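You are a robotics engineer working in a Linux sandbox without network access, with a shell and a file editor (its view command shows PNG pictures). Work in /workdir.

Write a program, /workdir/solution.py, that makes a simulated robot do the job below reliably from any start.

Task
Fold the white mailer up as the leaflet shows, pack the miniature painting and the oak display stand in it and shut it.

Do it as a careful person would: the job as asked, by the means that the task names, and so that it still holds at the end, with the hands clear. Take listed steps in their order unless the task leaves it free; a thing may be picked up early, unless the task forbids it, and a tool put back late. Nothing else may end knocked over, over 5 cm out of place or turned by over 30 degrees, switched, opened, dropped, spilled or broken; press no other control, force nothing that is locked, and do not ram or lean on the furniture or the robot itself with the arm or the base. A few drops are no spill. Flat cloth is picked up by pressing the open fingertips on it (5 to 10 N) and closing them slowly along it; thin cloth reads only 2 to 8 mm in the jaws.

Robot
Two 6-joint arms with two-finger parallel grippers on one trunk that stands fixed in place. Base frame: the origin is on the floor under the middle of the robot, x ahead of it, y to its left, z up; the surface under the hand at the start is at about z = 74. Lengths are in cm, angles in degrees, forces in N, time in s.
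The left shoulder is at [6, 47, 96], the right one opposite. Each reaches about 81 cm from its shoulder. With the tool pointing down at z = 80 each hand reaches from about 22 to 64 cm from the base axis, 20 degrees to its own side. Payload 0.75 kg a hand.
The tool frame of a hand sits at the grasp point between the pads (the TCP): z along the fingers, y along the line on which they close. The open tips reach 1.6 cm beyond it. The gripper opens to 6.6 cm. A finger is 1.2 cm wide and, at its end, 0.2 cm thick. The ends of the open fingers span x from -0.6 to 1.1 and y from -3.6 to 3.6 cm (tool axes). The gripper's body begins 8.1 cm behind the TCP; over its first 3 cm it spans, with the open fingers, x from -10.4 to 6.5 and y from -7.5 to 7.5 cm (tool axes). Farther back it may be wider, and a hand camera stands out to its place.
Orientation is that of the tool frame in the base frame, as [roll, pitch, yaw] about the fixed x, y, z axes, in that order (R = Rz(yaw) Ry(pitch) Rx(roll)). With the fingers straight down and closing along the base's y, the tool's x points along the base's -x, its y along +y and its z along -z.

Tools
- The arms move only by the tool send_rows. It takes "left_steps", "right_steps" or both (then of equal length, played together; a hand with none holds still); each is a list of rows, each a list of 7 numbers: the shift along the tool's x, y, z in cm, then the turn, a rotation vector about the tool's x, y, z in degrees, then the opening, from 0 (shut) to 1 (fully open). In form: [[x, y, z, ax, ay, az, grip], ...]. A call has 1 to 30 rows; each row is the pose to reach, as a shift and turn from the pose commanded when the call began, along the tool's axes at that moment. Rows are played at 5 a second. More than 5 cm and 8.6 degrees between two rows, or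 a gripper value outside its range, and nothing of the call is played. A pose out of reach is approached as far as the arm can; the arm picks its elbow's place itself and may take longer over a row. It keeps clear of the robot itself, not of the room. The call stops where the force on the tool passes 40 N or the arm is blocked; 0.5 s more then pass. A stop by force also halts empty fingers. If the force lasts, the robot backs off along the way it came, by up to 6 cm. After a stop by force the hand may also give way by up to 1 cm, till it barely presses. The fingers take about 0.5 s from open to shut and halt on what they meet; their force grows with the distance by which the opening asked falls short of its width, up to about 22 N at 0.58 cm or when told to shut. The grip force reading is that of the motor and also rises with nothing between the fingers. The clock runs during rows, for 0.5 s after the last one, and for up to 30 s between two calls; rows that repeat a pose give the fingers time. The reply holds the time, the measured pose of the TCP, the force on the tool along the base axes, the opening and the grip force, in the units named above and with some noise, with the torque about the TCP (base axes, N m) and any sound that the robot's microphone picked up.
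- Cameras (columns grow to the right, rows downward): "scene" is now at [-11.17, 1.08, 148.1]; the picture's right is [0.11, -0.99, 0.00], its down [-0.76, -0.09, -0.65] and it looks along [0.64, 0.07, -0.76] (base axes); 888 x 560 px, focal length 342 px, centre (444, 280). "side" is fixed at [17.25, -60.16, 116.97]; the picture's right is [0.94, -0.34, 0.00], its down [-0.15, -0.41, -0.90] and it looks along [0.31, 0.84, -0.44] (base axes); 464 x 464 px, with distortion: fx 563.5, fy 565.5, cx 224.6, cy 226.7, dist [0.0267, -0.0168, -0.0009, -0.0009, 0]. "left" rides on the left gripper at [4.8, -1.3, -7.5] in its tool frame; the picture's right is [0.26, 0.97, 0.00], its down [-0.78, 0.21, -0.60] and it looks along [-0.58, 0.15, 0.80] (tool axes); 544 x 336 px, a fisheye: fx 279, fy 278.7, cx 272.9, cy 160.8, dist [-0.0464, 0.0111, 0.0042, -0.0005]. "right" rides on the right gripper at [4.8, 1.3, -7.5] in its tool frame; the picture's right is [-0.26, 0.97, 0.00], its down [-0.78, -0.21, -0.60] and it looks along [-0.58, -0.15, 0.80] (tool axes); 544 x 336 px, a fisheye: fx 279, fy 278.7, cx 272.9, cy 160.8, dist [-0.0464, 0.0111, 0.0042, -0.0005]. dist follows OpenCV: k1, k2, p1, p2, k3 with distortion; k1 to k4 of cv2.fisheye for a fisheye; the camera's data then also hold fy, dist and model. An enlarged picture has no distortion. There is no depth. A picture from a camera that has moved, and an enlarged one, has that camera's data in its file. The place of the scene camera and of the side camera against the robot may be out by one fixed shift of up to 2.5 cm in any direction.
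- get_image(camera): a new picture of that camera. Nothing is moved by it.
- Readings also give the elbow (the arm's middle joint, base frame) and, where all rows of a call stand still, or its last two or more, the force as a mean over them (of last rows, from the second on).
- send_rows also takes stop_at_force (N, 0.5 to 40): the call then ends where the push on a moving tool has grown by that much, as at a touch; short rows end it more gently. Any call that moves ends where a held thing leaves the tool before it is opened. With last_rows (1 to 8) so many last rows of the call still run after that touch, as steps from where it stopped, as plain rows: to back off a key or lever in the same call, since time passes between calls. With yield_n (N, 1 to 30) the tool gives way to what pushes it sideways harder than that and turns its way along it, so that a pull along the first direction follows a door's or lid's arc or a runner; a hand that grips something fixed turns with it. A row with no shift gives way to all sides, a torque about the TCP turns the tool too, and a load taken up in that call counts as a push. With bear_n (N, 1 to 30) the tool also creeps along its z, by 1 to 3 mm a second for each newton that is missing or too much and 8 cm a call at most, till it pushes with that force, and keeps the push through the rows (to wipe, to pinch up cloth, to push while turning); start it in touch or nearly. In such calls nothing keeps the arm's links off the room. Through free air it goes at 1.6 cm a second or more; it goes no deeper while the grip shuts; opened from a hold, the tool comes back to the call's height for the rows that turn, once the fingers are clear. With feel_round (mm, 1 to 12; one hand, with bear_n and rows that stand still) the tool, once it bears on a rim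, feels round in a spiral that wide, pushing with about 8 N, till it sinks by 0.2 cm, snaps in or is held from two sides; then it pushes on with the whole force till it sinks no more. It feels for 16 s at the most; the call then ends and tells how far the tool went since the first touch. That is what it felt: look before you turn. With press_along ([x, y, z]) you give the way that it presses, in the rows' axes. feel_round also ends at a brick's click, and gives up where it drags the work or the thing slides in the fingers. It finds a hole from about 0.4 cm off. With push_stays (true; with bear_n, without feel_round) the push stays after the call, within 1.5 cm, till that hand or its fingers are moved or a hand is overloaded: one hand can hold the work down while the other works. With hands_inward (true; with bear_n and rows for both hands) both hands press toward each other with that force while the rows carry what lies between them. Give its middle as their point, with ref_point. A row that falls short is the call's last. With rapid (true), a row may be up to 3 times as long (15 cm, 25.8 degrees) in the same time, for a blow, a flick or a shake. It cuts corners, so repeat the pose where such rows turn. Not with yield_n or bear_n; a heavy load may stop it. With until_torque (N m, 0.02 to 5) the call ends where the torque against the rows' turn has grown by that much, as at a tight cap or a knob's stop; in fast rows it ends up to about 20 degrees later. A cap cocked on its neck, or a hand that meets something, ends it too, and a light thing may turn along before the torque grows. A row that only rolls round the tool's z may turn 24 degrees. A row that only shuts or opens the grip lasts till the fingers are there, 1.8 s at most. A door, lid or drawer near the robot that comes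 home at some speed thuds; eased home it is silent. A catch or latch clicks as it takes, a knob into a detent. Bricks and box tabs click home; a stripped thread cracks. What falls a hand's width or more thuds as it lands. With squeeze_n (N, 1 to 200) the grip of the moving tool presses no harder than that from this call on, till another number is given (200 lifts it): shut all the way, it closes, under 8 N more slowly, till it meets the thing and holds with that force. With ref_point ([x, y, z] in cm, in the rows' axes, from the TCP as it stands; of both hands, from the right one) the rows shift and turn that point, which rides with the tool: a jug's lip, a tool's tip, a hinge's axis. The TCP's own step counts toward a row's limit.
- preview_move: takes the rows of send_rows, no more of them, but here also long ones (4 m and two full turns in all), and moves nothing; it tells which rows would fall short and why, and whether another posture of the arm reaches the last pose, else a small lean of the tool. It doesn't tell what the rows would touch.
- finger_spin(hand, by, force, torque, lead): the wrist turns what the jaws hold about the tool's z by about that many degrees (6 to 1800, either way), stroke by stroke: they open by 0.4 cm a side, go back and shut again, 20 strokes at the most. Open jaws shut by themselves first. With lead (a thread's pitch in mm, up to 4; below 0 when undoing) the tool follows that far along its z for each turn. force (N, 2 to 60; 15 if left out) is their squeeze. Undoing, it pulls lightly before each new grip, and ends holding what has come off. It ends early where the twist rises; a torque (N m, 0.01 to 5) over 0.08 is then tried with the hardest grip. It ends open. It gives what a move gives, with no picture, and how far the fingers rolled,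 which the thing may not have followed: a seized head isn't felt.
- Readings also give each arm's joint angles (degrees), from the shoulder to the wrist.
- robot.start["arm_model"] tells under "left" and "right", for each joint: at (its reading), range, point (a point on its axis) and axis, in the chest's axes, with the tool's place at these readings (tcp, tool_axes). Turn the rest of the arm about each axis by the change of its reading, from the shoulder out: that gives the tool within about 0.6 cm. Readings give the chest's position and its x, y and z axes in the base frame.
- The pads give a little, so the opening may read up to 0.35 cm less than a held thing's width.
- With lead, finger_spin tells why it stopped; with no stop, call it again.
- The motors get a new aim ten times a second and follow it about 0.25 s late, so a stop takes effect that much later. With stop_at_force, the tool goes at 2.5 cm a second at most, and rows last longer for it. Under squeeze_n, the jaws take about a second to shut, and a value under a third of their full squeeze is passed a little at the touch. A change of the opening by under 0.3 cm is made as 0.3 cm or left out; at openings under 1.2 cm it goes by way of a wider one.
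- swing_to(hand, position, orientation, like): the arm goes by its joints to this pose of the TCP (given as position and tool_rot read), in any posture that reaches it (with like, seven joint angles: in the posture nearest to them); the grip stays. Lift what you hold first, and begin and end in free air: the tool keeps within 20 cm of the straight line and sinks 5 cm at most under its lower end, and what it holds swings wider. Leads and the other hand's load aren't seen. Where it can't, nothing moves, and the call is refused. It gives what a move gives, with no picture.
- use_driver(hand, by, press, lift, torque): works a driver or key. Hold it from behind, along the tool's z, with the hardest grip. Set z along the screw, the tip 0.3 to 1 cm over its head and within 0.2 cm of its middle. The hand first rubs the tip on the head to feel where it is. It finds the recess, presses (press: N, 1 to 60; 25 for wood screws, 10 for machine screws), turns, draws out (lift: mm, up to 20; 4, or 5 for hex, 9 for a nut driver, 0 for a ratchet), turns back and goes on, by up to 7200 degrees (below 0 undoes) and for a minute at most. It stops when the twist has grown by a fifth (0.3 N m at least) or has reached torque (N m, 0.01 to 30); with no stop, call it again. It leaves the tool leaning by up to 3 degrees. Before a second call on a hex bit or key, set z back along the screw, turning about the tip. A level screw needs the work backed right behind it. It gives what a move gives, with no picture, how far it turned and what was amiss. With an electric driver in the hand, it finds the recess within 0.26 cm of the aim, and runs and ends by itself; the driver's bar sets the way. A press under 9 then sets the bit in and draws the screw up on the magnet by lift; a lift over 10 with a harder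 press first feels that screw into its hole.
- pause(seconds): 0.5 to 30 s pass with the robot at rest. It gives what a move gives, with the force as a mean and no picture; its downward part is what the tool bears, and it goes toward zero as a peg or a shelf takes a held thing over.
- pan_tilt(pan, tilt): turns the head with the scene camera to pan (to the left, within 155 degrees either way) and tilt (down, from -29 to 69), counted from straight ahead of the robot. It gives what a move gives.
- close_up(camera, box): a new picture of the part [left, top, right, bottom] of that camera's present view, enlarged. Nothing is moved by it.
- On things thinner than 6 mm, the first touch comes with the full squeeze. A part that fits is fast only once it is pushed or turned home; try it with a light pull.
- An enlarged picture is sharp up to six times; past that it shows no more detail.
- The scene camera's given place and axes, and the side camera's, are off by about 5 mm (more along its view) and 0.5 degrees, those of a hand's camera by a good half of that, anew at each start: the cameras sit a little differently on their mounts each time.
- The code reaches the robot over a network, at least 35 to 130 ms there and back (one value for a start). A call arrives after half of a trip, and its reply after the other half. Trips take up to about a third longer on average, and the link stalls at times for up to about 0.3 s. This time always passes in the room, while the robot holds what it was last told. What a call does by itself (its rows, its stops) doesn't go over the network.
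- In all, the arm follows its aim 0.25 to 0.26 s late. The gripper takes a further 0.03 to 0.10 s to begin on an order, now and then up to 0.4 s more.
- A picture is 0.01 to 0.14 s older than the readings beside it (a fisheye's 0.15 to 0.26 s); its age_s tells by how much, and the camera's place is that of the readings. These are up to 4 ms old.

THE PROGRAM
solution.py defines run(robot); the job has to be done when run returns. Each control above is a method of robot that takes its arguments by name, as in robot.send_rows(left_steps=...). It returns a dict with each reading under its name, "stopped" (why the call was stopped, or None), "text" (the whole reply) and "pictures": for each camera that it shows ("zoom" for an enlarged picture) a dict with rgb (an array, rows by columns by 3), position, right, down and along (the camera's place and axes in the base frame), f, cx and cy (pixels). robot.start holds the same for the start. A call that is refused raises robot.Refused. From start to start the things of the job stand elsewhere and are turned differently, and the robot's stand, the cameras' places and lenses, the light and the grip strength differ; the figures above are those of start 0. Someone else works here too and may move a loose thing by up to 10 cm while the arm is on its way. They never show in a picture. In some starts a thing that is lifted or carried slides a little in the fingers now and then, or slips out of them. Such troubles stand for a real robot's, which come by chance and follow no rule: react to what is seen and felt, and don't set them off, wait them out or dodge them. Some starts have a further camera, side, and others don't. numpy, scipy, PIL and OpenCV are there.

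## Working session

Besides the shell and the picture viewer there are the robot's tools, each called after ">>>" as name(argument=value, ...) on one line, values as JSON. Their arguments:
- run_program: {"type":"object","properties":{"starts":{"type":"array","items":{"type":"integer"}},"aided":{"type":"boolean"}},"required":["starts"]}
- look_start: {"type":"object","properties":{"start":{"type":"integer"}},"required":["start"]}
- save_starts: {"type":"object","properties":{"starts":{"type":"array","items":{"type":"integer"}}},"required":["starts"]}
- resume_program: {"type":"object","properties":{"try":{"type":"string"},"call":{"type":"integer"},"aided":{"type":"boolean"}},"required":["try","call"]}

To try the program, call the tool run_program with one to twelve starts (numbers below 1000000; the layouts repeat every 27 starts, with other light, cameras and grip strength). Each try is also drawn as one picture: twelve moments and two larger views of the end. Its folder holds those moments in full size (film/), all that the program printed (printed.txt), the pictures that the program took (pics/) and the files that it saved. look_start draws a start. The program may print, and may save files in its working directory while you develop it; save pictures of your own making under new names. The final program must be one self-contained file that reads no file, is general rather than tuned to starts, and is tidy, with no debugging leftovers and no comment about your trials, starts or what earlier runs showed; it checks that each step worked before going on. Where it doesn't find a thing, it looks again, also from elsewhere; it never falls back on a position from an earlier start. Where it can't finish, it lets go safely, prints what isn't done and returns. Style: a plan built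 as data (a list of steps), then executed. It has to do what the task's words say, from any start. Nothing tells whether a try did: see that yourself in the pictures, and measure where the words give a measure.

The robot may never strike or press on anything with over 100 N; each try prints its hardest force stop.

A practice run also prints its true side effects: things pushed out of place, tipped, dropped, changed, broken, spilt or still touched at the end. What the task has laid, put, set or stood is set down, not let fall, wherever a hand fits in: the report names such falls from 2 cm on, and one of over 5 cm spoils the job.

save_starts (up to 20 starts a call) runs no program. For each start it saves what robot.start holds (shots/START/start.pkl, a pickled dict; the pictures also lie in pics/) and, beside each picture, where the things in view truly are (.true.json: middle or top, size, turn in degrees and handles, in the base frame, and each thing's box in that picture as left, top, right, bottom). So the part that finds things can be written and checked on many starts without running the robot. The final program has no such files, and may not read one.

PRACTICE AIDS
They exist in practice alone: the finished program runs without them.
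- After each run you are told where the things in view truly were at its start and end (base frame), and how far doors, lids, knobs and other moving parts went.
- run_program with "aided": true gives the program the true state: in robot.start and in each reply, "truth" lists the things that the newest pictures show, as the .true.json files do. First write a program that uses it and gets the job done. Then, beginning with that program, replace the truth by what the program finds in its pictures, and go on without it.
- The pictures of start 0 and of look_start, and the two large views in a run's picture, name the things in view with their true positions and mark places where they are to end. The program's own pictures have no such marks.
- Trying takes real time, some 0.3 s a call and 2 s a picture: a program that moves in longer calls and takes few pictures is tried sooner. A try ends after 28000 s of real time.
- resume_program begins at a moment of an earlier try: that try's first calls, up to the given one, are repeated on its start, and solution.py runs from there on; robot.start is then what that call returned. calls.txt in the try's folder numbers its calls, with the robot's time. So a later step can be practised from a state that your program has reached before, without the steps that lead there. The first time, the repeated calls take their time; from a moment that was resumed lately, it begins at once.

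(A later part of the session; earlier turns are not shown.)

```bash
cd /workdir; for f in dbg.py run.py e8.py e13.py mk.sh mock.py opt.py sheet.py tools.py; do echo "#### $f"; cat dev/$f; done
```

```text
#### dbg.py

# ---- debugging aids
import pickle, builtins
say = builtins.print
def print(*a, **k):
    with open('log.txt', 'a') as f: say(*a, **k, file=f)
np.set_printoptions(precision=2, suppress=True, linewidth=200)
SHORT = {'left': 'L', 'right': 'R', 'front': 'f', 'back': 'b', 'ear': 'E', 'wall': '', 'outer': 'out', 'inner': 'in', 'top': 'top', 'lid': 'lid', 'wing': 'W', 'tuck': 'tuck', 'flap': ''}
def angles(reply):
    return {''.join(SHORT[w] for w in t['name'].split()[2:]): t['now'] for t in reply.get('truth', []) if 'now' in t}
def thing(reply, name):
    return next((t for t in reply.get('truth', []) if t['name'] == name), None)
SHOWN = {}
def brief(reply, lim=0.9):
    b = thing(reply, 'white mailer')
    return (f"box {b['centre'][0]},{b['centre'][1]},{b['yaw']:.0f}"+(f" tilt{b['tilt']}" if b['tilt'] else '')+' ' if b else '')+' '.join(f'{k}={v:.0f}' for k, v in sorted(angles(reply).items()) if abs(v) > lim and abs(v-SHOWN.get(k, 0)) > 1.5 and not SHOWN.update({k: v}))
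def true_state(reply):
    b = thing(reply, 'white mailer'); st = dict(x=b['centre'][0], y=b['centre'][1], yaw=b['yaw'])
    for t in reply.get('truth', []):
        if 'now' in t: st[t['name'][13:].replace('wall top', 'top').replace(' wall', '').replace('lid wing', 'wing').replace(' flap', '')] = t['now']
    return st
def zoom(job, P, half):
    scene = job.robot.get_image(camera='scene')['pictures']['scene'] if not hasattr(job, '_scene') else job._scene; job._scene = scene
    d = np.array(P)-scene['position']; w = d@scene['along']
    u = scene['cx']+scene['f']*(d@scene['right'])/w; v = scene['cy']+scene['f']*(d@scene['down'])/w
    hw = half*scene['f']/w; hh = hw*560/888
    return job.robot.close_up(camera='scene', box=[int(u-hw), int(v-hh), int(u+hw), int(v+hh)])
TRACE = []
_send = Rig.send
def send(self, rows, **o):
    r = _send(self, rows, **o)
    TRACE.append(({h: a.command for h, a in self.arms.items()}, {k: v for k, v in self.last.items() if k not in ('pictures', 'text')}))
    notes = [l for l in self.last['text'].split('\n') if not l.startswith(('left_', 'right_', 'time', 'chest', 'head', 'left joints', 'right joints')) and 'stops so far' not in l]
    if notes: print('  !', notes)
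    return r
Rig.send = send
def rep(job, tag, *hands):
    out = []
    for h in hands:
        a = job.arms[h]; n = a.now(); B = job.axes
        out.append(f"{h[0]}: {B.T@(n.tip(a.aim.side)-job.origin)} miss{np.linalg.norm(n.tip(a.aim.side)-a.aim.at):.1f} gap {a.gap} g{job.last[h+'_gripper_force']:.0f} F{(B.T@a.force).round()}")
    print(tag, *out, brief(job.last))

CKPT = {}
def mark(job, name):
    CKPT[round(job.last['time'], 1)] = (name, pickle.dumps({k: v for k, v in job.__dict__.items() if k not in ('robot', 'last', 'arms', '_scene', 'scene')}),
        pickle.dumps({h: {k: (v.__dict__ if k == 'aim' else v) for k, v in a.__dict__.items() if k != 'rig'} for h, a in job.arms.items()}))
    pickle.dump(CKPT, open('ckpt.pkl', 'wb'))
def restore(job):
    """Name of the step that was last done, when resumed."""
    if job.last['time'] < 0.05: return None
    t = min(SAVED, key=lambda k: abs(k-job.last['time'])); name, a, b = SAVED[t]; CKPT.update({k: v for k, v in SAVED.items() if k <= t})
    job.__dict__.update(pickle.loads(a))
    for h, d in pickle.loads(b).items(): job.arms[h].__dict__.update({**d, 'aim': Aim(**d['aim'])})
    for a in job.arms.values(): a.command = (*a.command[:2], (a.aim.gap-a.aim.bite)/OPEN if a.aim.gap > a.aim.bite else 0)
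    print('resumed after', name, t, job.last['time']); return name
def seen(job, camera, error, creases, found):
    print('look', camera, error, np.array([job.state[k] for k in ('x', 'y', 'yaw')]), ' '.join(f"{k}={job.state[k]:.0f}~{found['error'][k]:.0f}" for k in creases), f"{found['on'].sum()}/{found['vis'].sum()}")

class Ears:
    """Prints what every call heard."""
    def __init__(self, robot): self._r = robot
    def __getattr__(self, k):
        v = getattr(self._r, k)
        if not callable(v) or isinstance(v, type) or k == 'send_rows': return v
        def call(*a, **kw):
            r = v(*a, **kw)
            for l in r.get('text', '').split('\n'):
                if 'heard' in l: print('  !', k, l)
            return r
        return call
#### run.py

def run(robot):
    robot = Ears(robot); j = Job(robot); done = restore(j) if 'SAVED' in globals() else None
    names = [n for n, _ in STEPS]
    try:
        for name, step in STEPS[names.index(done)+1 if done else 0:]:
            print('==', name); step(j); j.last = robot.pause(seconds=0.5); mark(j, name)
            robot.get_image(camera='scene'); r = robot.pause(seconds=0.5); print('  ', brief(r)); b = thing(r, 'white mailer')
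            if b and np.hypot(b['centre'][0]-j.state['x'], b['centre'][1]-j.state['y']) > 1.5: raise Failed('lost')
    except Failed as e:
        say('FAILED', name, e); print('FAILED', e); zoom(j, j.origin+[0, 0, 4], 22)
    finally: pickle.dump(TRACE, open('trace.pkl', 'wb'))
def sync(j):
    j.robot.get_image(camera='scene'); j.state.update(true_state(j.robot.pause(seconds=0.5)))
def begin(j):
    j.state = true_state(j.robot.start); j.state['x'] += 1; j.state['y'] -= 1; j.find_mounts()
    for h in HANDS[::1]: j.swing(h, j.away(h))
    j.calibrate()
def park(j, hand, name, to):
    t = thing(j.robot.start, name)
    if hand == 'left' and t['centre'][1] > 43: return
    P = np.array([*t['centre'][:2], TABLE]); yaw = (t['yaw']+90) % 180-90; R = rot('z', yaw)@frame(-UP, [-1, 0, 0])
    j.travel({hand: Aim(P+8*UP, R)}); j.act({hand: Aim(P+0.7*UP, R)}); j.act({hand: Aim(P+0.7*UP, R, 3, bite=1)}, squeeze_n=12, hold=3); j.rise(hand, height=5)
    R = frame(-UP, [-1, 0, 0]); P = np.array([*to, TABLE])
    j.act({hand: [Aim(P+5*UP, R, 3, bite=1), Aim(P+0.7*UP, R, 3, bite=1)]}); j.act({hand: Aim(P+0.7*UP, R)}, hold=1); j.rise(hand)
#### e8.py
def station(j, *to, **creases):
    j.drag(*to); j.aside(*HANDS); j.look('scene', **creases)
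STEPS = [('begin', begin), ('park', lambda j: (park(j, 'right', 'oak display stand', (48, -28)), park(j, 'left', 'miniature painting', (42, 47)), j.aside(*HANDS), j.disturbed(2, 4), j.look('scene'))),
         ('drag', lambda j: station(j, 33., 1, -90)),
         ('sideL', lambda j: (j.lift_side('left'), j.disturbed(0.5, 2), j.look('scene', **{'left inner': 10}))), ('sideR', lambda j: (j.lift_side('right'), j.disturbed(0.5, 2), j.look('scene', **{'right inner': 10}))),
         ('drag2', lambda j: station(j, 33., 9, -65, **{'left inner': 10, 'right inner': 10})),
         ('wing', lambda j: j.lift_wing()),
         ('front', lambda j: (j.lift_front(), j.aside('left'), j.disturbed(0.5, 2), j.look('scene', front=10, **{'left wing': 8}))),
         ('fork', lambda j: j.raise_back()),
         ('drag3', lambda j: station(j, 36.5, 4, -90)),
         ('backover', lambda j: j.fold_back()),
         ('earsR', lambda j: j.fold_ears('right')), ('earsL', lambda j: j.fold_ears('left')),
         ('square', lambda j: None), ('brace', lambda j: j.brace('right')),
         ('upL', lambda j: j.raise_side('left')), ('rollL', lambda j: j.fold_side('left')),
         ('letgo', lambda j: (j.unclamp('right'), rep(j, 'unclamped', 'right'), unbrace(j, 'right'))),
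         ('upR', lambda j: j.raise_side('right')), ('rollR', lambda j: j.fold_side('right')),
         ('out', lambda j: (j.leave_side('right'), j.leave_side('left'), j.aside(*HANDS), j.disturbed(0.7, 3), j.look('scene', front=4, back=4, lid=4))),
         ('packL', lambda j: pack(j, 'left', 'miniature painting', 5., (-2.6, 0.55))), ('packR', lambda j: pack(j, 'right', 'oak display stand', 4.2, (3.2, 0.8))),
         ('tuck', lambda j: (j.hold_box('left'), j.fold_tuck('right'), j.free_box('left'))),
         ('bendR', lambda j: (j.press_side('left', -1), j.bend_wing('right'), j.leave('left'), j.disturbed(0.5, 2), j.look('scene', lid=6, tuck=10, **WINGS))),
         ('bendL', lambda j: (j.press_side('right', -1), j.bend_wing('left'), j.leave('right'), j.disturbed(0.5, 2), j.look('scene', lid=6, tuck=10, **WINGS))),
         ('wings', lambda j: (j.fold_wings(), j.aside(*HANDS), j.disturbed(0.7, 3), j.look('scene', lid=6, tuck=10, **WINGS))),
         ('shut', lambda j: (j.press_side('right', 1), j.shut('left'), j.leave('right'), j.aside('left'), zoom(j, j.origin+[0, 0, 4], 18))),
         ]
def resync(j):
    for h, a in j.arms.items(): j.swing(h, j.away(h)); a.trail = np.array([-LAG, LAG])
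def pack(j, hand, name, width, place):
    j.robot.get_image(camera='scene'); t = thing(j.robot.pause(seconds=0.5), name)
    j.pack(hand, np.array([*t['centre'][:2], TABLE]), t['yaw'], width, place); j.disturbed(0.5, 2); j.look('scene', lid=4)
    r = j.robot.pause(seconds=0.5); t = thing(r, name); b = thing(r, 'white mailer')
    if t and b: print('in box', rot('z', -b['yaw'])@(np.array(t['centre'])-b['centre']), t['yaw']-b['yaw'], t['tilt'])
def unbrace(j, hand):
    a = j.arms[hand].aim; j.move({hand: [replace(a, at=a.at+j.axes@[0, -2.3, 0.5]), replace(a, at=a.at+j.axes@[0, -2.6, 8])]}); rep(j, 'off', hand)
def off_top(j, hand):
    a = replace(j.arms[hand].aim, push=np.zeros(3), bite=0.)
    j.move({hand: [a, replace(a, gap=OPEN, at=a.at+j.axes@[SIDE[hand]*0.5, 0, 0.3]), replace(a, gap=OPEN, at=a.at+j.axes@[SIDE[hand]*6, 0, 3]), replace(a, gap=OPEN, at=a.at+j.axes@[SIDE[hand]*7, -3, 9])]}); rep(j, 'off', hand)
WINGS = {'left wing': 10, 'right wing': 10}
#### e13.py
def run(robot):
    j = Job(robot); restore(j); h = 'left'; arm = j.arms[h]
    def tell(tag): say(tag, arm.read()[0]-arm.command[0], j.last['time'], arm.gap, arm.force)
    r = robot.preview_move(left_steps=[[0, 0, 0, 0, 0, 0, 1], [0, 0, 3, 0, 0, 0, 1]]); say({k: v for k, v in r.items() if k in ('text', 'stopped')}, list(r))
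    j.hold_box(h); tell('hold')
    def same():
        p, R = arm.command[:2]
        try:
            j.last = robot.swing_to(hand=h, position=p.tolist(), orientation=Rot.from_matrix(R).as_euler('xyz', degrees=True).tolist(), like=np.insert(arm.joints(), 2, 0).tolist()); say([l for l in j.last['text'].split('\n') if not l.startswith(('left_', 'right_', 'chest', 'head'))])
        except robot.Refused as e: say('refused', e)
        tell('swung')
    same(); j.free_box(h)
    j.hold(h, (-16, 0), pose(-1, 17, -3, 180), 12); tell('table'); same()
    j.move({h: j.aim([-16, 0, 1.5], pose(-1, 17, -3, 180), 0)}); tell('up'); same()
    say(j.move({h: j.aim([-16, 0, -2], pose(-1, 17, -3, 180), 0)}, stop_at_force=8)); tell('stop'); say(arm.read()[0])
    for z in (3, 6, 3): j.move({h: j.aim([-16, 0, z], pose(-1, 17, -3, 180), 0)}); tell(z)
    same()
    for z in (6, 3): j.move({h: j.aim([-16, 0, z], pose(-1, 17, -3, 180), 0)}); tell(z)
#### mk.sh
#!/bin/sh
# mk.sh eN [RUN]: builds solution.py; with RUN embeds that run's checkpoints and lists their call numbers
cd /workdir; cat dev/core.py dev/vis.py dev/job.py dev/dbg.py dev/run.py dev/$1.py > solution.py
[ -n "$2" ] && python3 - $2 <<'P'
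import sys,glob,pickle,base64,zlib
d=glob.glob(f'/workdir/runs/{int(sys.argv[1]):03d}_*')[0]; raw=open(d+'/ckpt.pkl','rb').read(); ck=pickle.loads(raw)
open('/workdir/solution.py','a').write(f"\nimport base64, zlib\nSAVED = pickle.loads(zlib.decompress(base64.b64decode({base64.b64encode(zlib.compress(raw))!r})))\n")
calls=[l.split() for l in open(d+'/calls.txt') if l[0].isdigit()]
print(d.split('/')[-1], '; '.join(f"{v[0]}@{min(calls,key=lambda c:abs(float(c[1])-t))[0]}" for t,v in list(ck.items())[-8:]))
P
python3 -m py_compile solution.py
#### mock.py
"""mock.py [start] [first step]: runs solution.py on an ideal arm; prints reach, joint margins and clearances per step."""
import sys, pickle, numpy as np
G = {'__name__': 'sol'}; exec(open('/workdir/solution.py').read(), G); G.pop('SAVED', None); globals().update({k: v for k, v in G.items() if not k.startswith('__')})
def boxpts(x, y, b, d=1.0):
    g = np.stack(np.meshgrid(*[np.linspace(u, v, max(2, int(abs(v-u)/d)+1)) for u, v in (x, y, b)]), -1).reshape(-1, 3); g[:, 2] = 1.62-g[:, 2]; return g
def body(h, gap):
    f = []
    for b in np.arange(2., 8.9, 0.5):
        c = min(b, 5.7)
        for s in (-1, 1): f += [(x, s*(gap/2+y), 1.62-b) for x in np.linspace(-0.19-0.32*c, 0.85+0.19*c, 4) for y in (0.08*c, 0.1+0.45*c)]
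    return dict(finger=np.array(f), rail=boxpts((-3.2, 3.2), (-7.5, 7.5), (8.8, 11.8)), d405=boxpts((-10.4, -3), (-2.5, 2.5), (11, 15.5)),
                cam=boxpts((3, 6.5), (-3, .5) if h == 'left' else (-.5, 3), (9, 11)), wrist=boxpts((-2.8, 2.8), (-2.8, 2.8), (11.8, 24), 1.4))
def panel_dist(P, state, names, pl):
    best = (99, names[0])
    for n, (R, p) in pl.items():
        if n not in names: continue
        b = (P-p)@R; poly = OUTLINES[n].astype(np.float32); dd = np.hypot(b[:, 2], np.linalg.norm(np.maximum(0, np.maximum(poly.min(0)-b[:, :2], b[:, :2]-poly.max(0))), axis=1)); near = np.argsort(dd)[:12]; near = near[dd[near] < 2]
        for v in b[near]:
            d = np.hypot(max(0, -cv2.pointPolygonTest(poly, (float(v[0]), float(v[1])), True)), v[2])-0.15
            if d < best[0]: best = (d, n)
    return best
class Mock:
    Refused = Exception
    def __init__(s, st):
        s.start = st; s.t = 0; s.pose = {h: (np.array(st[h+'_position']), rpy(st[h+'_tool_rot'])) for h in HANDS}; s.gap = dict.fromkeys(HANDS, 6.6)
        s.q = {h: np.delete(np.array(st[h+'_joint angles'], float), 2) for h in HANDS}; s.worst = {}; s.job = None
    def reply(s):
        r = dict(time=s.t, stopped=None, text='', pictures={})
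        for h in HANDS:
            r.update({h+'_position': s.pose[h][0], h+'_tool_rot': Rot.from_matrix(s.pose[h][1]).as_euler('xyz', degrees=True), h+'_finger_gap': s.gap[h], h+'_joint angles': np.insert(s.q[h], 2, 0), h+'_contact_force': [0, 0, 0], h+'_gripper_force': 5})
        return r
    def note(s, key, v, what=''):
        if v < s.worst.get(key, (1e9,))[0]: s.worst[key] = (v, f'{what}@{s.job.axes.T@(s.pose[s.h][0]+s.pose[s.h][1]@TIP-s.job.origin).round(0)}'.replace(' ', '') if 0 else f'{what}@'+','.join(f'{c:.0f}' for c in s.job.axes.T@(s.pose[s.h][0]+s.pose[s.h][1]@TIP-s.job.origin)))
    def check(s, hands):
        pl = placed(s.job.state); hands = HANDS
        pts = {h: {k: v@s.pose[h][1].T+s.pose[h][0] for k, v in body(h, s.gap[h]).items()} for h in HANDS}
        for h in HANDS:
            j = chain(h, s.q[h])[2]; line = np.concatenate([np.linspace(j[1], j[2], 12), np.linspace(j[2], j[3], 14)])
            pts[h]['arm'] = (line[:, None]+3.5*np.array([[1, 0, 0], [-1, 0, 0], [0, 1, 0], [0, -1, 0], [0, 0, 1], [0, 0, -1]])).reshape(-1, 3)[24:]
        for h in hands:
            s.h = h; q = s.q[h]; m = np.minimum(q-LOW, HIGH-q); s.note(h[0]+' limit', m.min(), f'j{m.argmin()}'); s.note(h[0]+' q4', abs(q[4]))
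            s.note(h[0]+' stretch', 60.6-np.linalg.norm(chain(h, q)[2][3]-SHOULDER[h]))
            for k, P in pts[h].items():
                if k != 'finger': s.note(h[0]+' table', P[:, 2].min()-74, k)
                s.note(h[0]+' plate', np.hypot(np.maximum(P[:, 0]-17, 0), np.maximum(P[:, 2]-83.3, 0)).min(), k)
                s.note(h[0]+' counter', np.hypot(np.maximum(P[:, 1]+38, 0), np.maximum(P[:, 2]-91, 0)).min(), k)
                s.note(h[0]+' leaflet', 62-P[:, 0].max(), k)
                for n in PANELS:
                    d, n = panel_dist(P, s.job.state, [n], pl); s.note(h[0]+' '+n.replace(' ', '_')+(' fcard' if k == 'finger' else ' card'), d, k)
        from scipy.spatial import cKDTree
        A, B = (np.concatenate(list(pts[h].values())) for h in HANDS); s.note('hands', cKDTree(A).query(B)[0].min())
    def send_rows(s, left_steps=None, right_steps=None, **o):
        st = {h: (r, *s.pose[h]) for h, r in (('left', left_steps), ('right', right_steps)) if r}
        n = len(next(iter(st.values()))[0])
        for i in range(n):
            for h, (r, p, R) in st.items():
                s.pose[h] = (p+R@r[i][:3], R@turn(r[i][3:6])); s.q[h] = ik(h, *s.pose[h], s.q[h]); s.gap[h] = s.job.arms[h].aim.gap if 0 else max(r[i][6]*6.6, 0)
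            keep = dict(s.job.state)
            for h in st:
                tip = s.pose[h][0]+s.pose[h][1]@TIP; a = min(NOTED[h], key=lambda a: np.linalg.norm(a.tip()-tip))
                if a.note and np.linalg.norm(a.tip()-tip) < 0.5: s.job.state.update({k: max(v, keep.get(k, 0)) if PANELS[k][0] else v for k, v in a.note.items()})
            if s.on and (i % 2 or i == n-1): s.check(list(st))
            s.job.state = keep
        s.t += n*0.2+0.5; return s.reply()
    def swing_to(s, hand, position, orientation, like):
        q0, q1 = s.q[hand], np.delete(np.array(like), 2)
        for f in np.linspace(0.1, 1, 10):
            s.q[hand] = q0+f*(q1-q0); s.pose[hand] = chain(hand, s.q[hand])[:2]
            if s.on: s.check([hand])
        s.t += 3; return s.reply()
    def get_image(s, camera): return s.start
    def pause(s, seconds): s.t += seconds; return {**s.reply(), 'truth': s.start['truth']}
st = pickle.load(open(f'/workdir/shots/{sys.argv[1]}/start.pkl', 'rb'))
import json; st['truth'] = json.load(open(f'/workdir/shots/{sys.argv[1]}/pics/000_scene.true.json'))
if isinstance(st['truth'], dict): st['truth'] = next(v for v in st['truth'].values() if isinstance(v, list))
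G['SAG'][:] = 0; G['LAG'][:] = 0; G['STIFF'][:] = 1e9
for k in ('rep', 'zoom', 'sync'): G[k] = lambda *a, **k: None
J = G['Job']; J.look = J.find_mounts = lambda *a, **k: None; J.disturbed = J.look; G['Rig'].send = G['_send']
NOTED = {}; _rows = G['Arm'].rows
def rows(self, aims): NOTED[self.name] = aims; return _rows(self, aims)
G['Arm'].rows = rows
m = Mock(st); j = m.job = J(m); m.on = False; LIM = {'limit': 8, 'q4': 15, 'stretch': 4.5, 'table': 1.2, 'plate': 1.5, 'counter': 2, 'leaflet': 2, 'card': 0.9, 'fcard': 0.1, 'hands': 2.5}
MOVING = G.get('MOVING', {})
for name, step in G['STEPS']:
    m.on = m.on or len(sys.argv) < 3 or name == sys.argv[2]; m.worst = {}; m.moving = MOVING.get(name, ())
    try: step(j)
    except Failed as e:
        import traceback; print('FAILED', name, e, [f'{f.name}:{f.lineno}' for f in traceback.extract_tb(e.__traceback__)][1:-1]); break
    finally:
        if m.on: print(f'{name} t={m.t:.0f}:', '; '.join(f'{k} {v:.1f} {w}' for k, (v, w) in m.worst.items() if v < LIM[k.split()[-1]]))
#### opt.py
"""Fast clearance scores and a small optimiser for hand poses. exec this; j is a Job on an ideal arm."""
import sys, pickle, numpy as np
G = {'__name__': 'sol'}; exec(''.join(open(f'/workdir/dev/{n}.py').read() for n in ('core', 'vis', 'job', 'dbg')), G); globals().update({k: v for k, v in G.items() if not k.startswith('__')})
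from scipy.spatial import cKDTree, ConvexHull
class _R:
    start = pickle.load(open('/workdir/shots/4/start.pkl', 'rb'))
    def get_image(s, camera): return s.start
j = Job(_R())
def shell(x, y, b, d=1.1):
    ax = [np.linspace(u, v, max(2, int(abs(v-u)/d)+2)) for u, v in (x, y, b)]; idx = np.stack(np.meshgrid(*[np.arange(len(a)) for a in ax], indexing='ij'), -1).reshape(-1, 3)
    idx = idx[((idx == 0) | (idx == [len(a)-1 for a in ax])).any(1)]; g = np.column_stack([a[i] for a, i in zip(ax, idx.T)]); g[:, 2] = 1.62-g[:, 2]; return g
BODY = {h: dict(rail=shell((-3.2, 3.2), (-7.5, 7.5), (8.8, 11.8)), d405=shell((-10.4, -3), (-2.5, 2.5), (11, 15.5), 1.4), cam=shell((3, 6.5), (-3, .5) if h == 'left' else (-.5, 3), (9, 11)),
                wrist=shell((-2.8, 2.8), (-2.8, 2.8), (11.8, 24), 1.9)) for h in HANDS}
_F = np.array([(x, s, s*y, 1.62-b) for b in np.arange(0, 8.9, 0.4) for c in [min(b, 5.7)] for s in (-1, 1) for x in np.linspace(-0.19-0.32*c, 0.85+0.19*c, 3) for y in (0.08*c, 0.1+0.45*c)])
def cloud(h, aim, q):
    p = aim.tip()-aim.R@TIP; parts = dict(finger=np.column_stack([_F[:, 0], _F[:, 1]*aim.gap/2+_F[:, 2], _F[:, 3]]), **BODY[h]); parts = {k: v@aim.R.T+p for k, v in parts.items()}
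    if q is not None:
        jt = chain(h, q)[2]; line = np.concatenate([np.linspace(jt[1], jt[2], 8)[4:], np.linspace(jt[2], jt[3], 10)])
        parts['arm'] = (line[:, None]+3.5*np.array([[1, 0, 0], [-1, 0, 0], [0, 1, 0], [0, -1, 0], [0, 0, 1], [0, 0, -1]])).reshape(-1, 3)
    return np.concatenate(list(parts.values())), np.concatenate([[k]*len(v) for k, v in parts.items()])
HULL = {n: ConvexHull(o).equations for n, o in OUTLINES.items()}
NEED = dict(limit=10, q4=18, stretch=3.5, table=1.5, plate=2.5, counter=2.5, leaflet=2, card=1.5, fcard=0.5, hands=3.)
def margins(h, aim, state, other=None, touch=(), stand=()):
    """name: (clearance, needed, part)"""
    q = j.arms[h].solve(aim); out = {}
    d = np.linalg.norm(aim.tip()-aim.R@TIP-HAND*aim.R[:, 2]-SHOULDER[h]); out['stretch'] = (60.6-d, NEED['stretch'], '')
    if q is not None:
        m = np.minimum(q-LOW, HIGH-q); out['limit'] = (m.min(), NEED['limit'], f'j{m.argmin()}'); out['q4'] = (q[4], NEED['q4'], '')
    P, part = cloud(h, aim, q); fing = part == 'finger'
    def put(name, dist, need, mask=None):
        if mask is not None: dist = np.where(mask, dist, 99)
        i = dist.argmin(); out[name] = (dist[i], need, part[i])
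    put('table', P[:, 2]-74, NEED['table'], ~fing)
    for name, a, b in (('plate', P[:, 0]-17, P[:, 2]-83.3), ('counter', P[:, 1]+38, P[:, 2]-91)):
        put(name, np.hypot(np.maximum(a, 0), np.maximum(b, 0))+np.minimum(np.maximum(a, b), 0), NEED[name])
    put('leaflet', 62-P[:, 0], NEED['leaflet'])
    for n, (R, p) in placed(state).items():
        b = (P-p)@R; side = (b[:, :2]@HULL[n][:, :2].T+HULL[n][:, 2]).max(1); dist = np.hypot(np.maximum(side, 0), b[:, 2])-0.15
        for k in ('rail', 'd405', 'cam', 'wrist', 'finger'):        # a part that passes through a panel
            m = (part == k) & (side < 0) & (np.abs(b[:, 2]) < 2.5)
            if m.any() and b[m, 2].min() < 0 < b[m, 2].max() and not (k == 'finger' and aim.gap > 0.5):
                i = np.nonzero(m)[0][np.abs(b[m, 2]).argmin()]; dist[i] = -min(-b[m, 2].min(), b[m, 2].max(), -side[m].min())
        put(n, dist, NEED['card'], ~fing)
        if n not in touch: put(n+'/f', dist, NEED['fcard'], fing)
    if other is not None: put('hands', other.query(P, distance_upper_bound=6)[0].clip(0, 6), NEED['hands'])
    return out
def tree(h, aim): return cKDTree(cloud(h, aim, j.arms[h].solve(aim))[0])
def cost(out): return sum(max(0, 1-v/need)**2*(3 if k.endswith('/f') and 0 else 1) for k, (v, need, _) in out.items())
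def path_cost(h, aims, other=None, touch=(), states=({},)):
    qs = [q for q in (j.arms[h].solve(a) for a in aims) if q is not None]
    return 1e-4*np.sum(np.maximum(np.abs(np.diff(qs, axis=0))-35, 0)**2)*(len(qs) > 1)+sum(cost(margins(h, a, {**j.state, **s, **(a.note or {})}, other, touch)) for a in aims for s in states)/len(aims)
def show(h, aims, other=None, touch=(), states=({},)):
    for a in aims:
        q = j.arms[h].solve(a); worst = {}
        for s in states:
            for k, v in margins(h, a, {**j.state, **s, **(a.note or {})}, other, touch).items():
                if v[0] < v[1]*0.8 and v[0] < worst.get(k, (99,))[0]: worst[k] = v
        print(' '.join(f'{v:.0f}' for v in (a.note or {}).values()), (j.axes.T@(a.at-j.origin)).round(1), None if q is None else q.round(), '; '.join(f'{k} {v:.1f} {w}' for k, (v, _, w) in worst.items()))
def cem(f, x0, sigma, n=24, iters=25, seed=0):
    rng = np.random.default_rng(seed); x = np.array(x0, float); s = np.ones(len(x))*sigma; best = (f(x), x.copy())
    for _ in range(iters):
        xs = np.vstack([x+s*rng.standard_normal((n, len(x))), best[1]]); c = np.array([f(v) for v in xs[:-1]]+[best[0]]); top = np.argsort(c)[:n//4]
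        best = (c[top[0]], xs[top[0]]); s = 0.7*s+0.3*np.sqrt(((xs[top]-x)**2).mean(0)); x = xs[top].mean(0)
    return best

def spot_R(keys, angle):
    at = np.interp(angle, [k[0] for k in keys], range(len(keys))); i = min(int(at), len(keys)-2); (_, a, A), (_, b, B) = keys[i:i+2]
    return np.array(a)+(at-i)*(np.array(b)-a), A@turn((at-i)*rotvec(A.T@B))
#### sheet.py
"""sheet.py RUN [pattern] [cols] [width] [slice] : contact sheet of a run's pictures -> tmp/a.png"""
import sys, glob, cv2, numpy as np, os
run=glob.glob(f'/workdir/runs/{int(sys.argv[1]):03d}_*')[0]
pat=sys.argv[2] if len(sys.argv)>2 else 'zoom'
cols=int(sys.argv[3]) if len(sys.argv)>3 else 3
w=int(sys.argv[4]) if len(sys.argv)>4 else 500
fs=sorted(glob.glob(run+'/film/*.png')) if pat=='film' else sorted(f for p in pat.split(',') for f in glob.glob(f'{run}/pics/*{p}*.png') if not os.path.basename(f).startswith('000'))
if len(sys.argv)>5:
    fs=eval('fs['+sys.argv[5]+']') if ':' in sys.argv[5] else [fs[int(i)] for i in sys.argv[5].split(',')]
ims=[]
for f in fs:
    im=cv2.resize(cv2.imread(f),(w,int(w*560/888)),interpolation=cv2.INTER_AREA)
    cv2.putText(im,os.path.basename(f)[:-4],(3,14),0,0.5,(0,0,255),1); ims.append(im)
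while len(ims)%cols: ims.append(np.zeros_like(ims[0]))
cv2.imwrite('/workdir/tmp/a.png',np.vstack([np.hstack(ims[i:i+cols]) for i in range(0,len(ims),cols)]))
print(len(fs))
#### tools.py
import json, glob, os
exec(open('/workdir/dev/core.py').read()); exec(open('/workdir/dev/vis.py').read())
def load(png):
    d = json.load(open(png[:-4]+'.json')); d['rgb'] = cv2.imread(png)[..., ::-1].copy(); return d
def draw(view, res, scale=2):
    im = cv2.resize(view.rgb[..., ::-1], None, fx=scale, fy=scale, interpolation=cv2.INTER_CUBIC)
    for p, on, vis in zip(res['px'], res['on'], res['vis']):
        if vis: cv2.circle(im, tuple(int(v) for v in (p*scale-0.5)*16), 24, (0, 200, 0) if on else (0, 0, 255), -1, cv2.LINE_AA, 4)
    return im
```

View /workdir/start0/pics/000_scene.png

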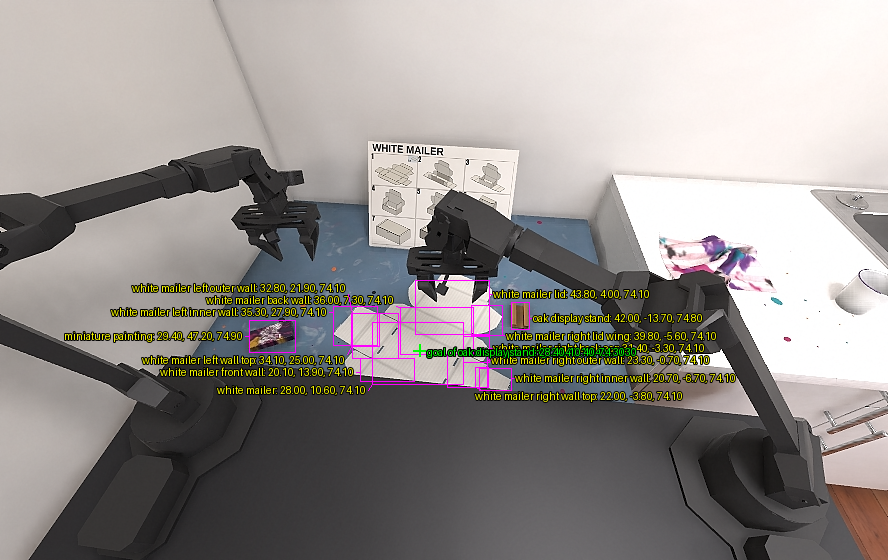

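```bash
cd /workdir; ls runs | tail -22; ls shots; ls runs/059_start6 runs/059_start6/pics | head -80; cat shots/0/pics/000_scene.true.json | head -c 2500
```

```text
042_start4
043_start4
044_start4
045_start4
046_start4
047_start4
048_start4
049_start4
050_start4
051_start4
052_start4
053_start4
054_start4
055_start4
056_start4
057_start4
058_start4
059_start0
059_start1
059_start5
059_start6
060_start4
0
1
10
11
12
13
15
16
17
18
19
2
20
21
22
23
24
25
26
3
4
5
6
7
8
9
runs/059_start6:
calls.txt
ckpt.pkl
film
film.png
log.txt
pics
printed.txt
solution.py
trace.pkl

runs/059_start6/pics:
000_left.json
000_left.png
000_right.json
000_right.png
000_scene.json
000_scene.png
000_side.json
000_side.png
001_scene.json
001_scene.png
002_left.json
002_left.png
003_right.json
003_right.png
006_zoom.json
006_zoom.png
009_left.json
009_left.png
011_left.json
011_left.png
014_left.json
014_left.png
016_left.json
016_left.png
020_right.json
020_right.png
022_right.json
022_right.png
025_right.json
025_right.png
027_right.json
027_right.png
031_scene.json
031_scene.png
044_zoom.json
044_zoom.png
046_scene.json
046_scene.png
057_zoom.json
057_zoom.png
059_scene.json
059_scene.png
064_left.json
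064_left.png
102_zoom.json
102_zoom.png
104_scene.json
104_scene.png
108_right.json
108_right.png
120_zoom.json
120_zoom.png
122_scene.json
122_scene.png
132_zoom.json
132_zoom.png
134_scene.json
134_scene.png
138_left.json
138_left.png
148_scene.json
148_scene.png
152_left.json
152_left.png
178_zoom.json
178_zoom.png
180_scene.json
180_scene.png
{"time_s": 0.0, "things": [{"name": "white mailer", "centre": [28.0, 10.6, 74.1], "size": [18.6, 11.3, 0.3], "yaw": -113.0, "tilt": 0, "foot_top_z": [74.0, 74.3], "box": [372, 322, 463, 384]}, {"name": "miniature painting", "centre": [29.4, 47.2, 74.9], "size": [10.0, 5.0, 1.8], "yaw": 117.0, "tilt": 0, "foot_top_z": [74.0, 75.8], "box": [249, 320, 295, 352]}, {"name": "white mailer inside", "top": [28.4, 10.4, 74.3], "size": [14.2, 8.6], "yaw": -113.0}, {"name": "oak display stand", "centre": [42.0, -13.7, 74.8], "size": [7.0, 4.2, 1.7], "yaw": 179.0, "tilt": 0, "foot_top_z": [74.0, 75.7], "box": [511, 302, 529, 329]}, {"name": "white mailer right back ear", "centre": [31.4, -3.3, 74.1], "handles": [[30.3, -4.9, 74.1]], "moves": "turns", "axis": [-0.92, 0.39, 0.0], "pivot": [32.6, -1.1, 74.1], "now": 0.0, "shut_open": [90.0, 0.0], "box": [463, 336, 489, 362]}, {"name": "white mailer right outer wall", "centre": [23.3, -0.7, 74.1], "moves": "turns", "axis": [-0.92, 0.39, 0.0], "pivot": [24.4, 2.0, 74.1], "now": -0.0, "shut_open": [90.0, 0.0], "box": [447, 354, 487, 387]}, {"name": "white mailer back wall", "centre": [36.0, 7.3, 74.1], "moves": "turns", "axis": [-0.39, -0.92, 0.0], "pivot": [33.2, 8.4, 74.1], "now": -0.0, "shut_open": [90.0, 0.0], "box": [400, 307, 473, 354]}, {"name": "white mailer right wall top", "centre": [22.0, -3.8, 74.1], "moves": "turns", "axis": [-0.92, 0.39, 0.0], "pivot": [22.1, -3.4, 74.1], "now": 0.0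, "shut_open": [90.0, 0.0], "box": [475, 367, 488, 387]}, {"name": "white mailer left inner wall", "centre": [35.3, 27.9, 74.1], "handles": [[36.2, 29.9, 74.1]], "moves": "turns", "axis": [0.92, -0.39, 0.0], "pivot": [34.2, 25.3, 74.1], "now": 0.0, "shut_open": [90.0, 0.0], "box": [333, 306, 377, 345]}, {"name": "white mailer right inner wall", "centre": [20.7, -6.7, 74.1], "handles": [[19.9, -8.7, 74.1]], "moves": "turns", "axis": [-0.92, 0.39, 0.0], "pivot": [21.9, -4.1, 74.1], "now": 0.0, "shut_open": [90.0, 0.0], "box": [479, 368, 511, 390]}, {"name": "white mailer right front ear", "centre": [15.8, 3.3, 74.1], "handles": [[15.4, 1.3, 74.1]], "moves": "turns", "axis": [-0.92, 0.39, 0.0], "pivot": [16.6, 5.7, 74.1], "now": -0.0, "shut_open": [90.0, 0.0]}, {"name": "white mailer right lid wing", "centre": [39.8, -5.6, 74.1], "handles": [[40.1, -7.9, 74.1]], "moves": "turns", "axis": [-0.92, 0.39, 0.0], "pivot": [40.4, -3.5, 74.1], "now": 0.0, "shut_open": [90.0, 0.0], "box": [471, 305, 502, 335]}, {"name": "white mailer left wall 
```

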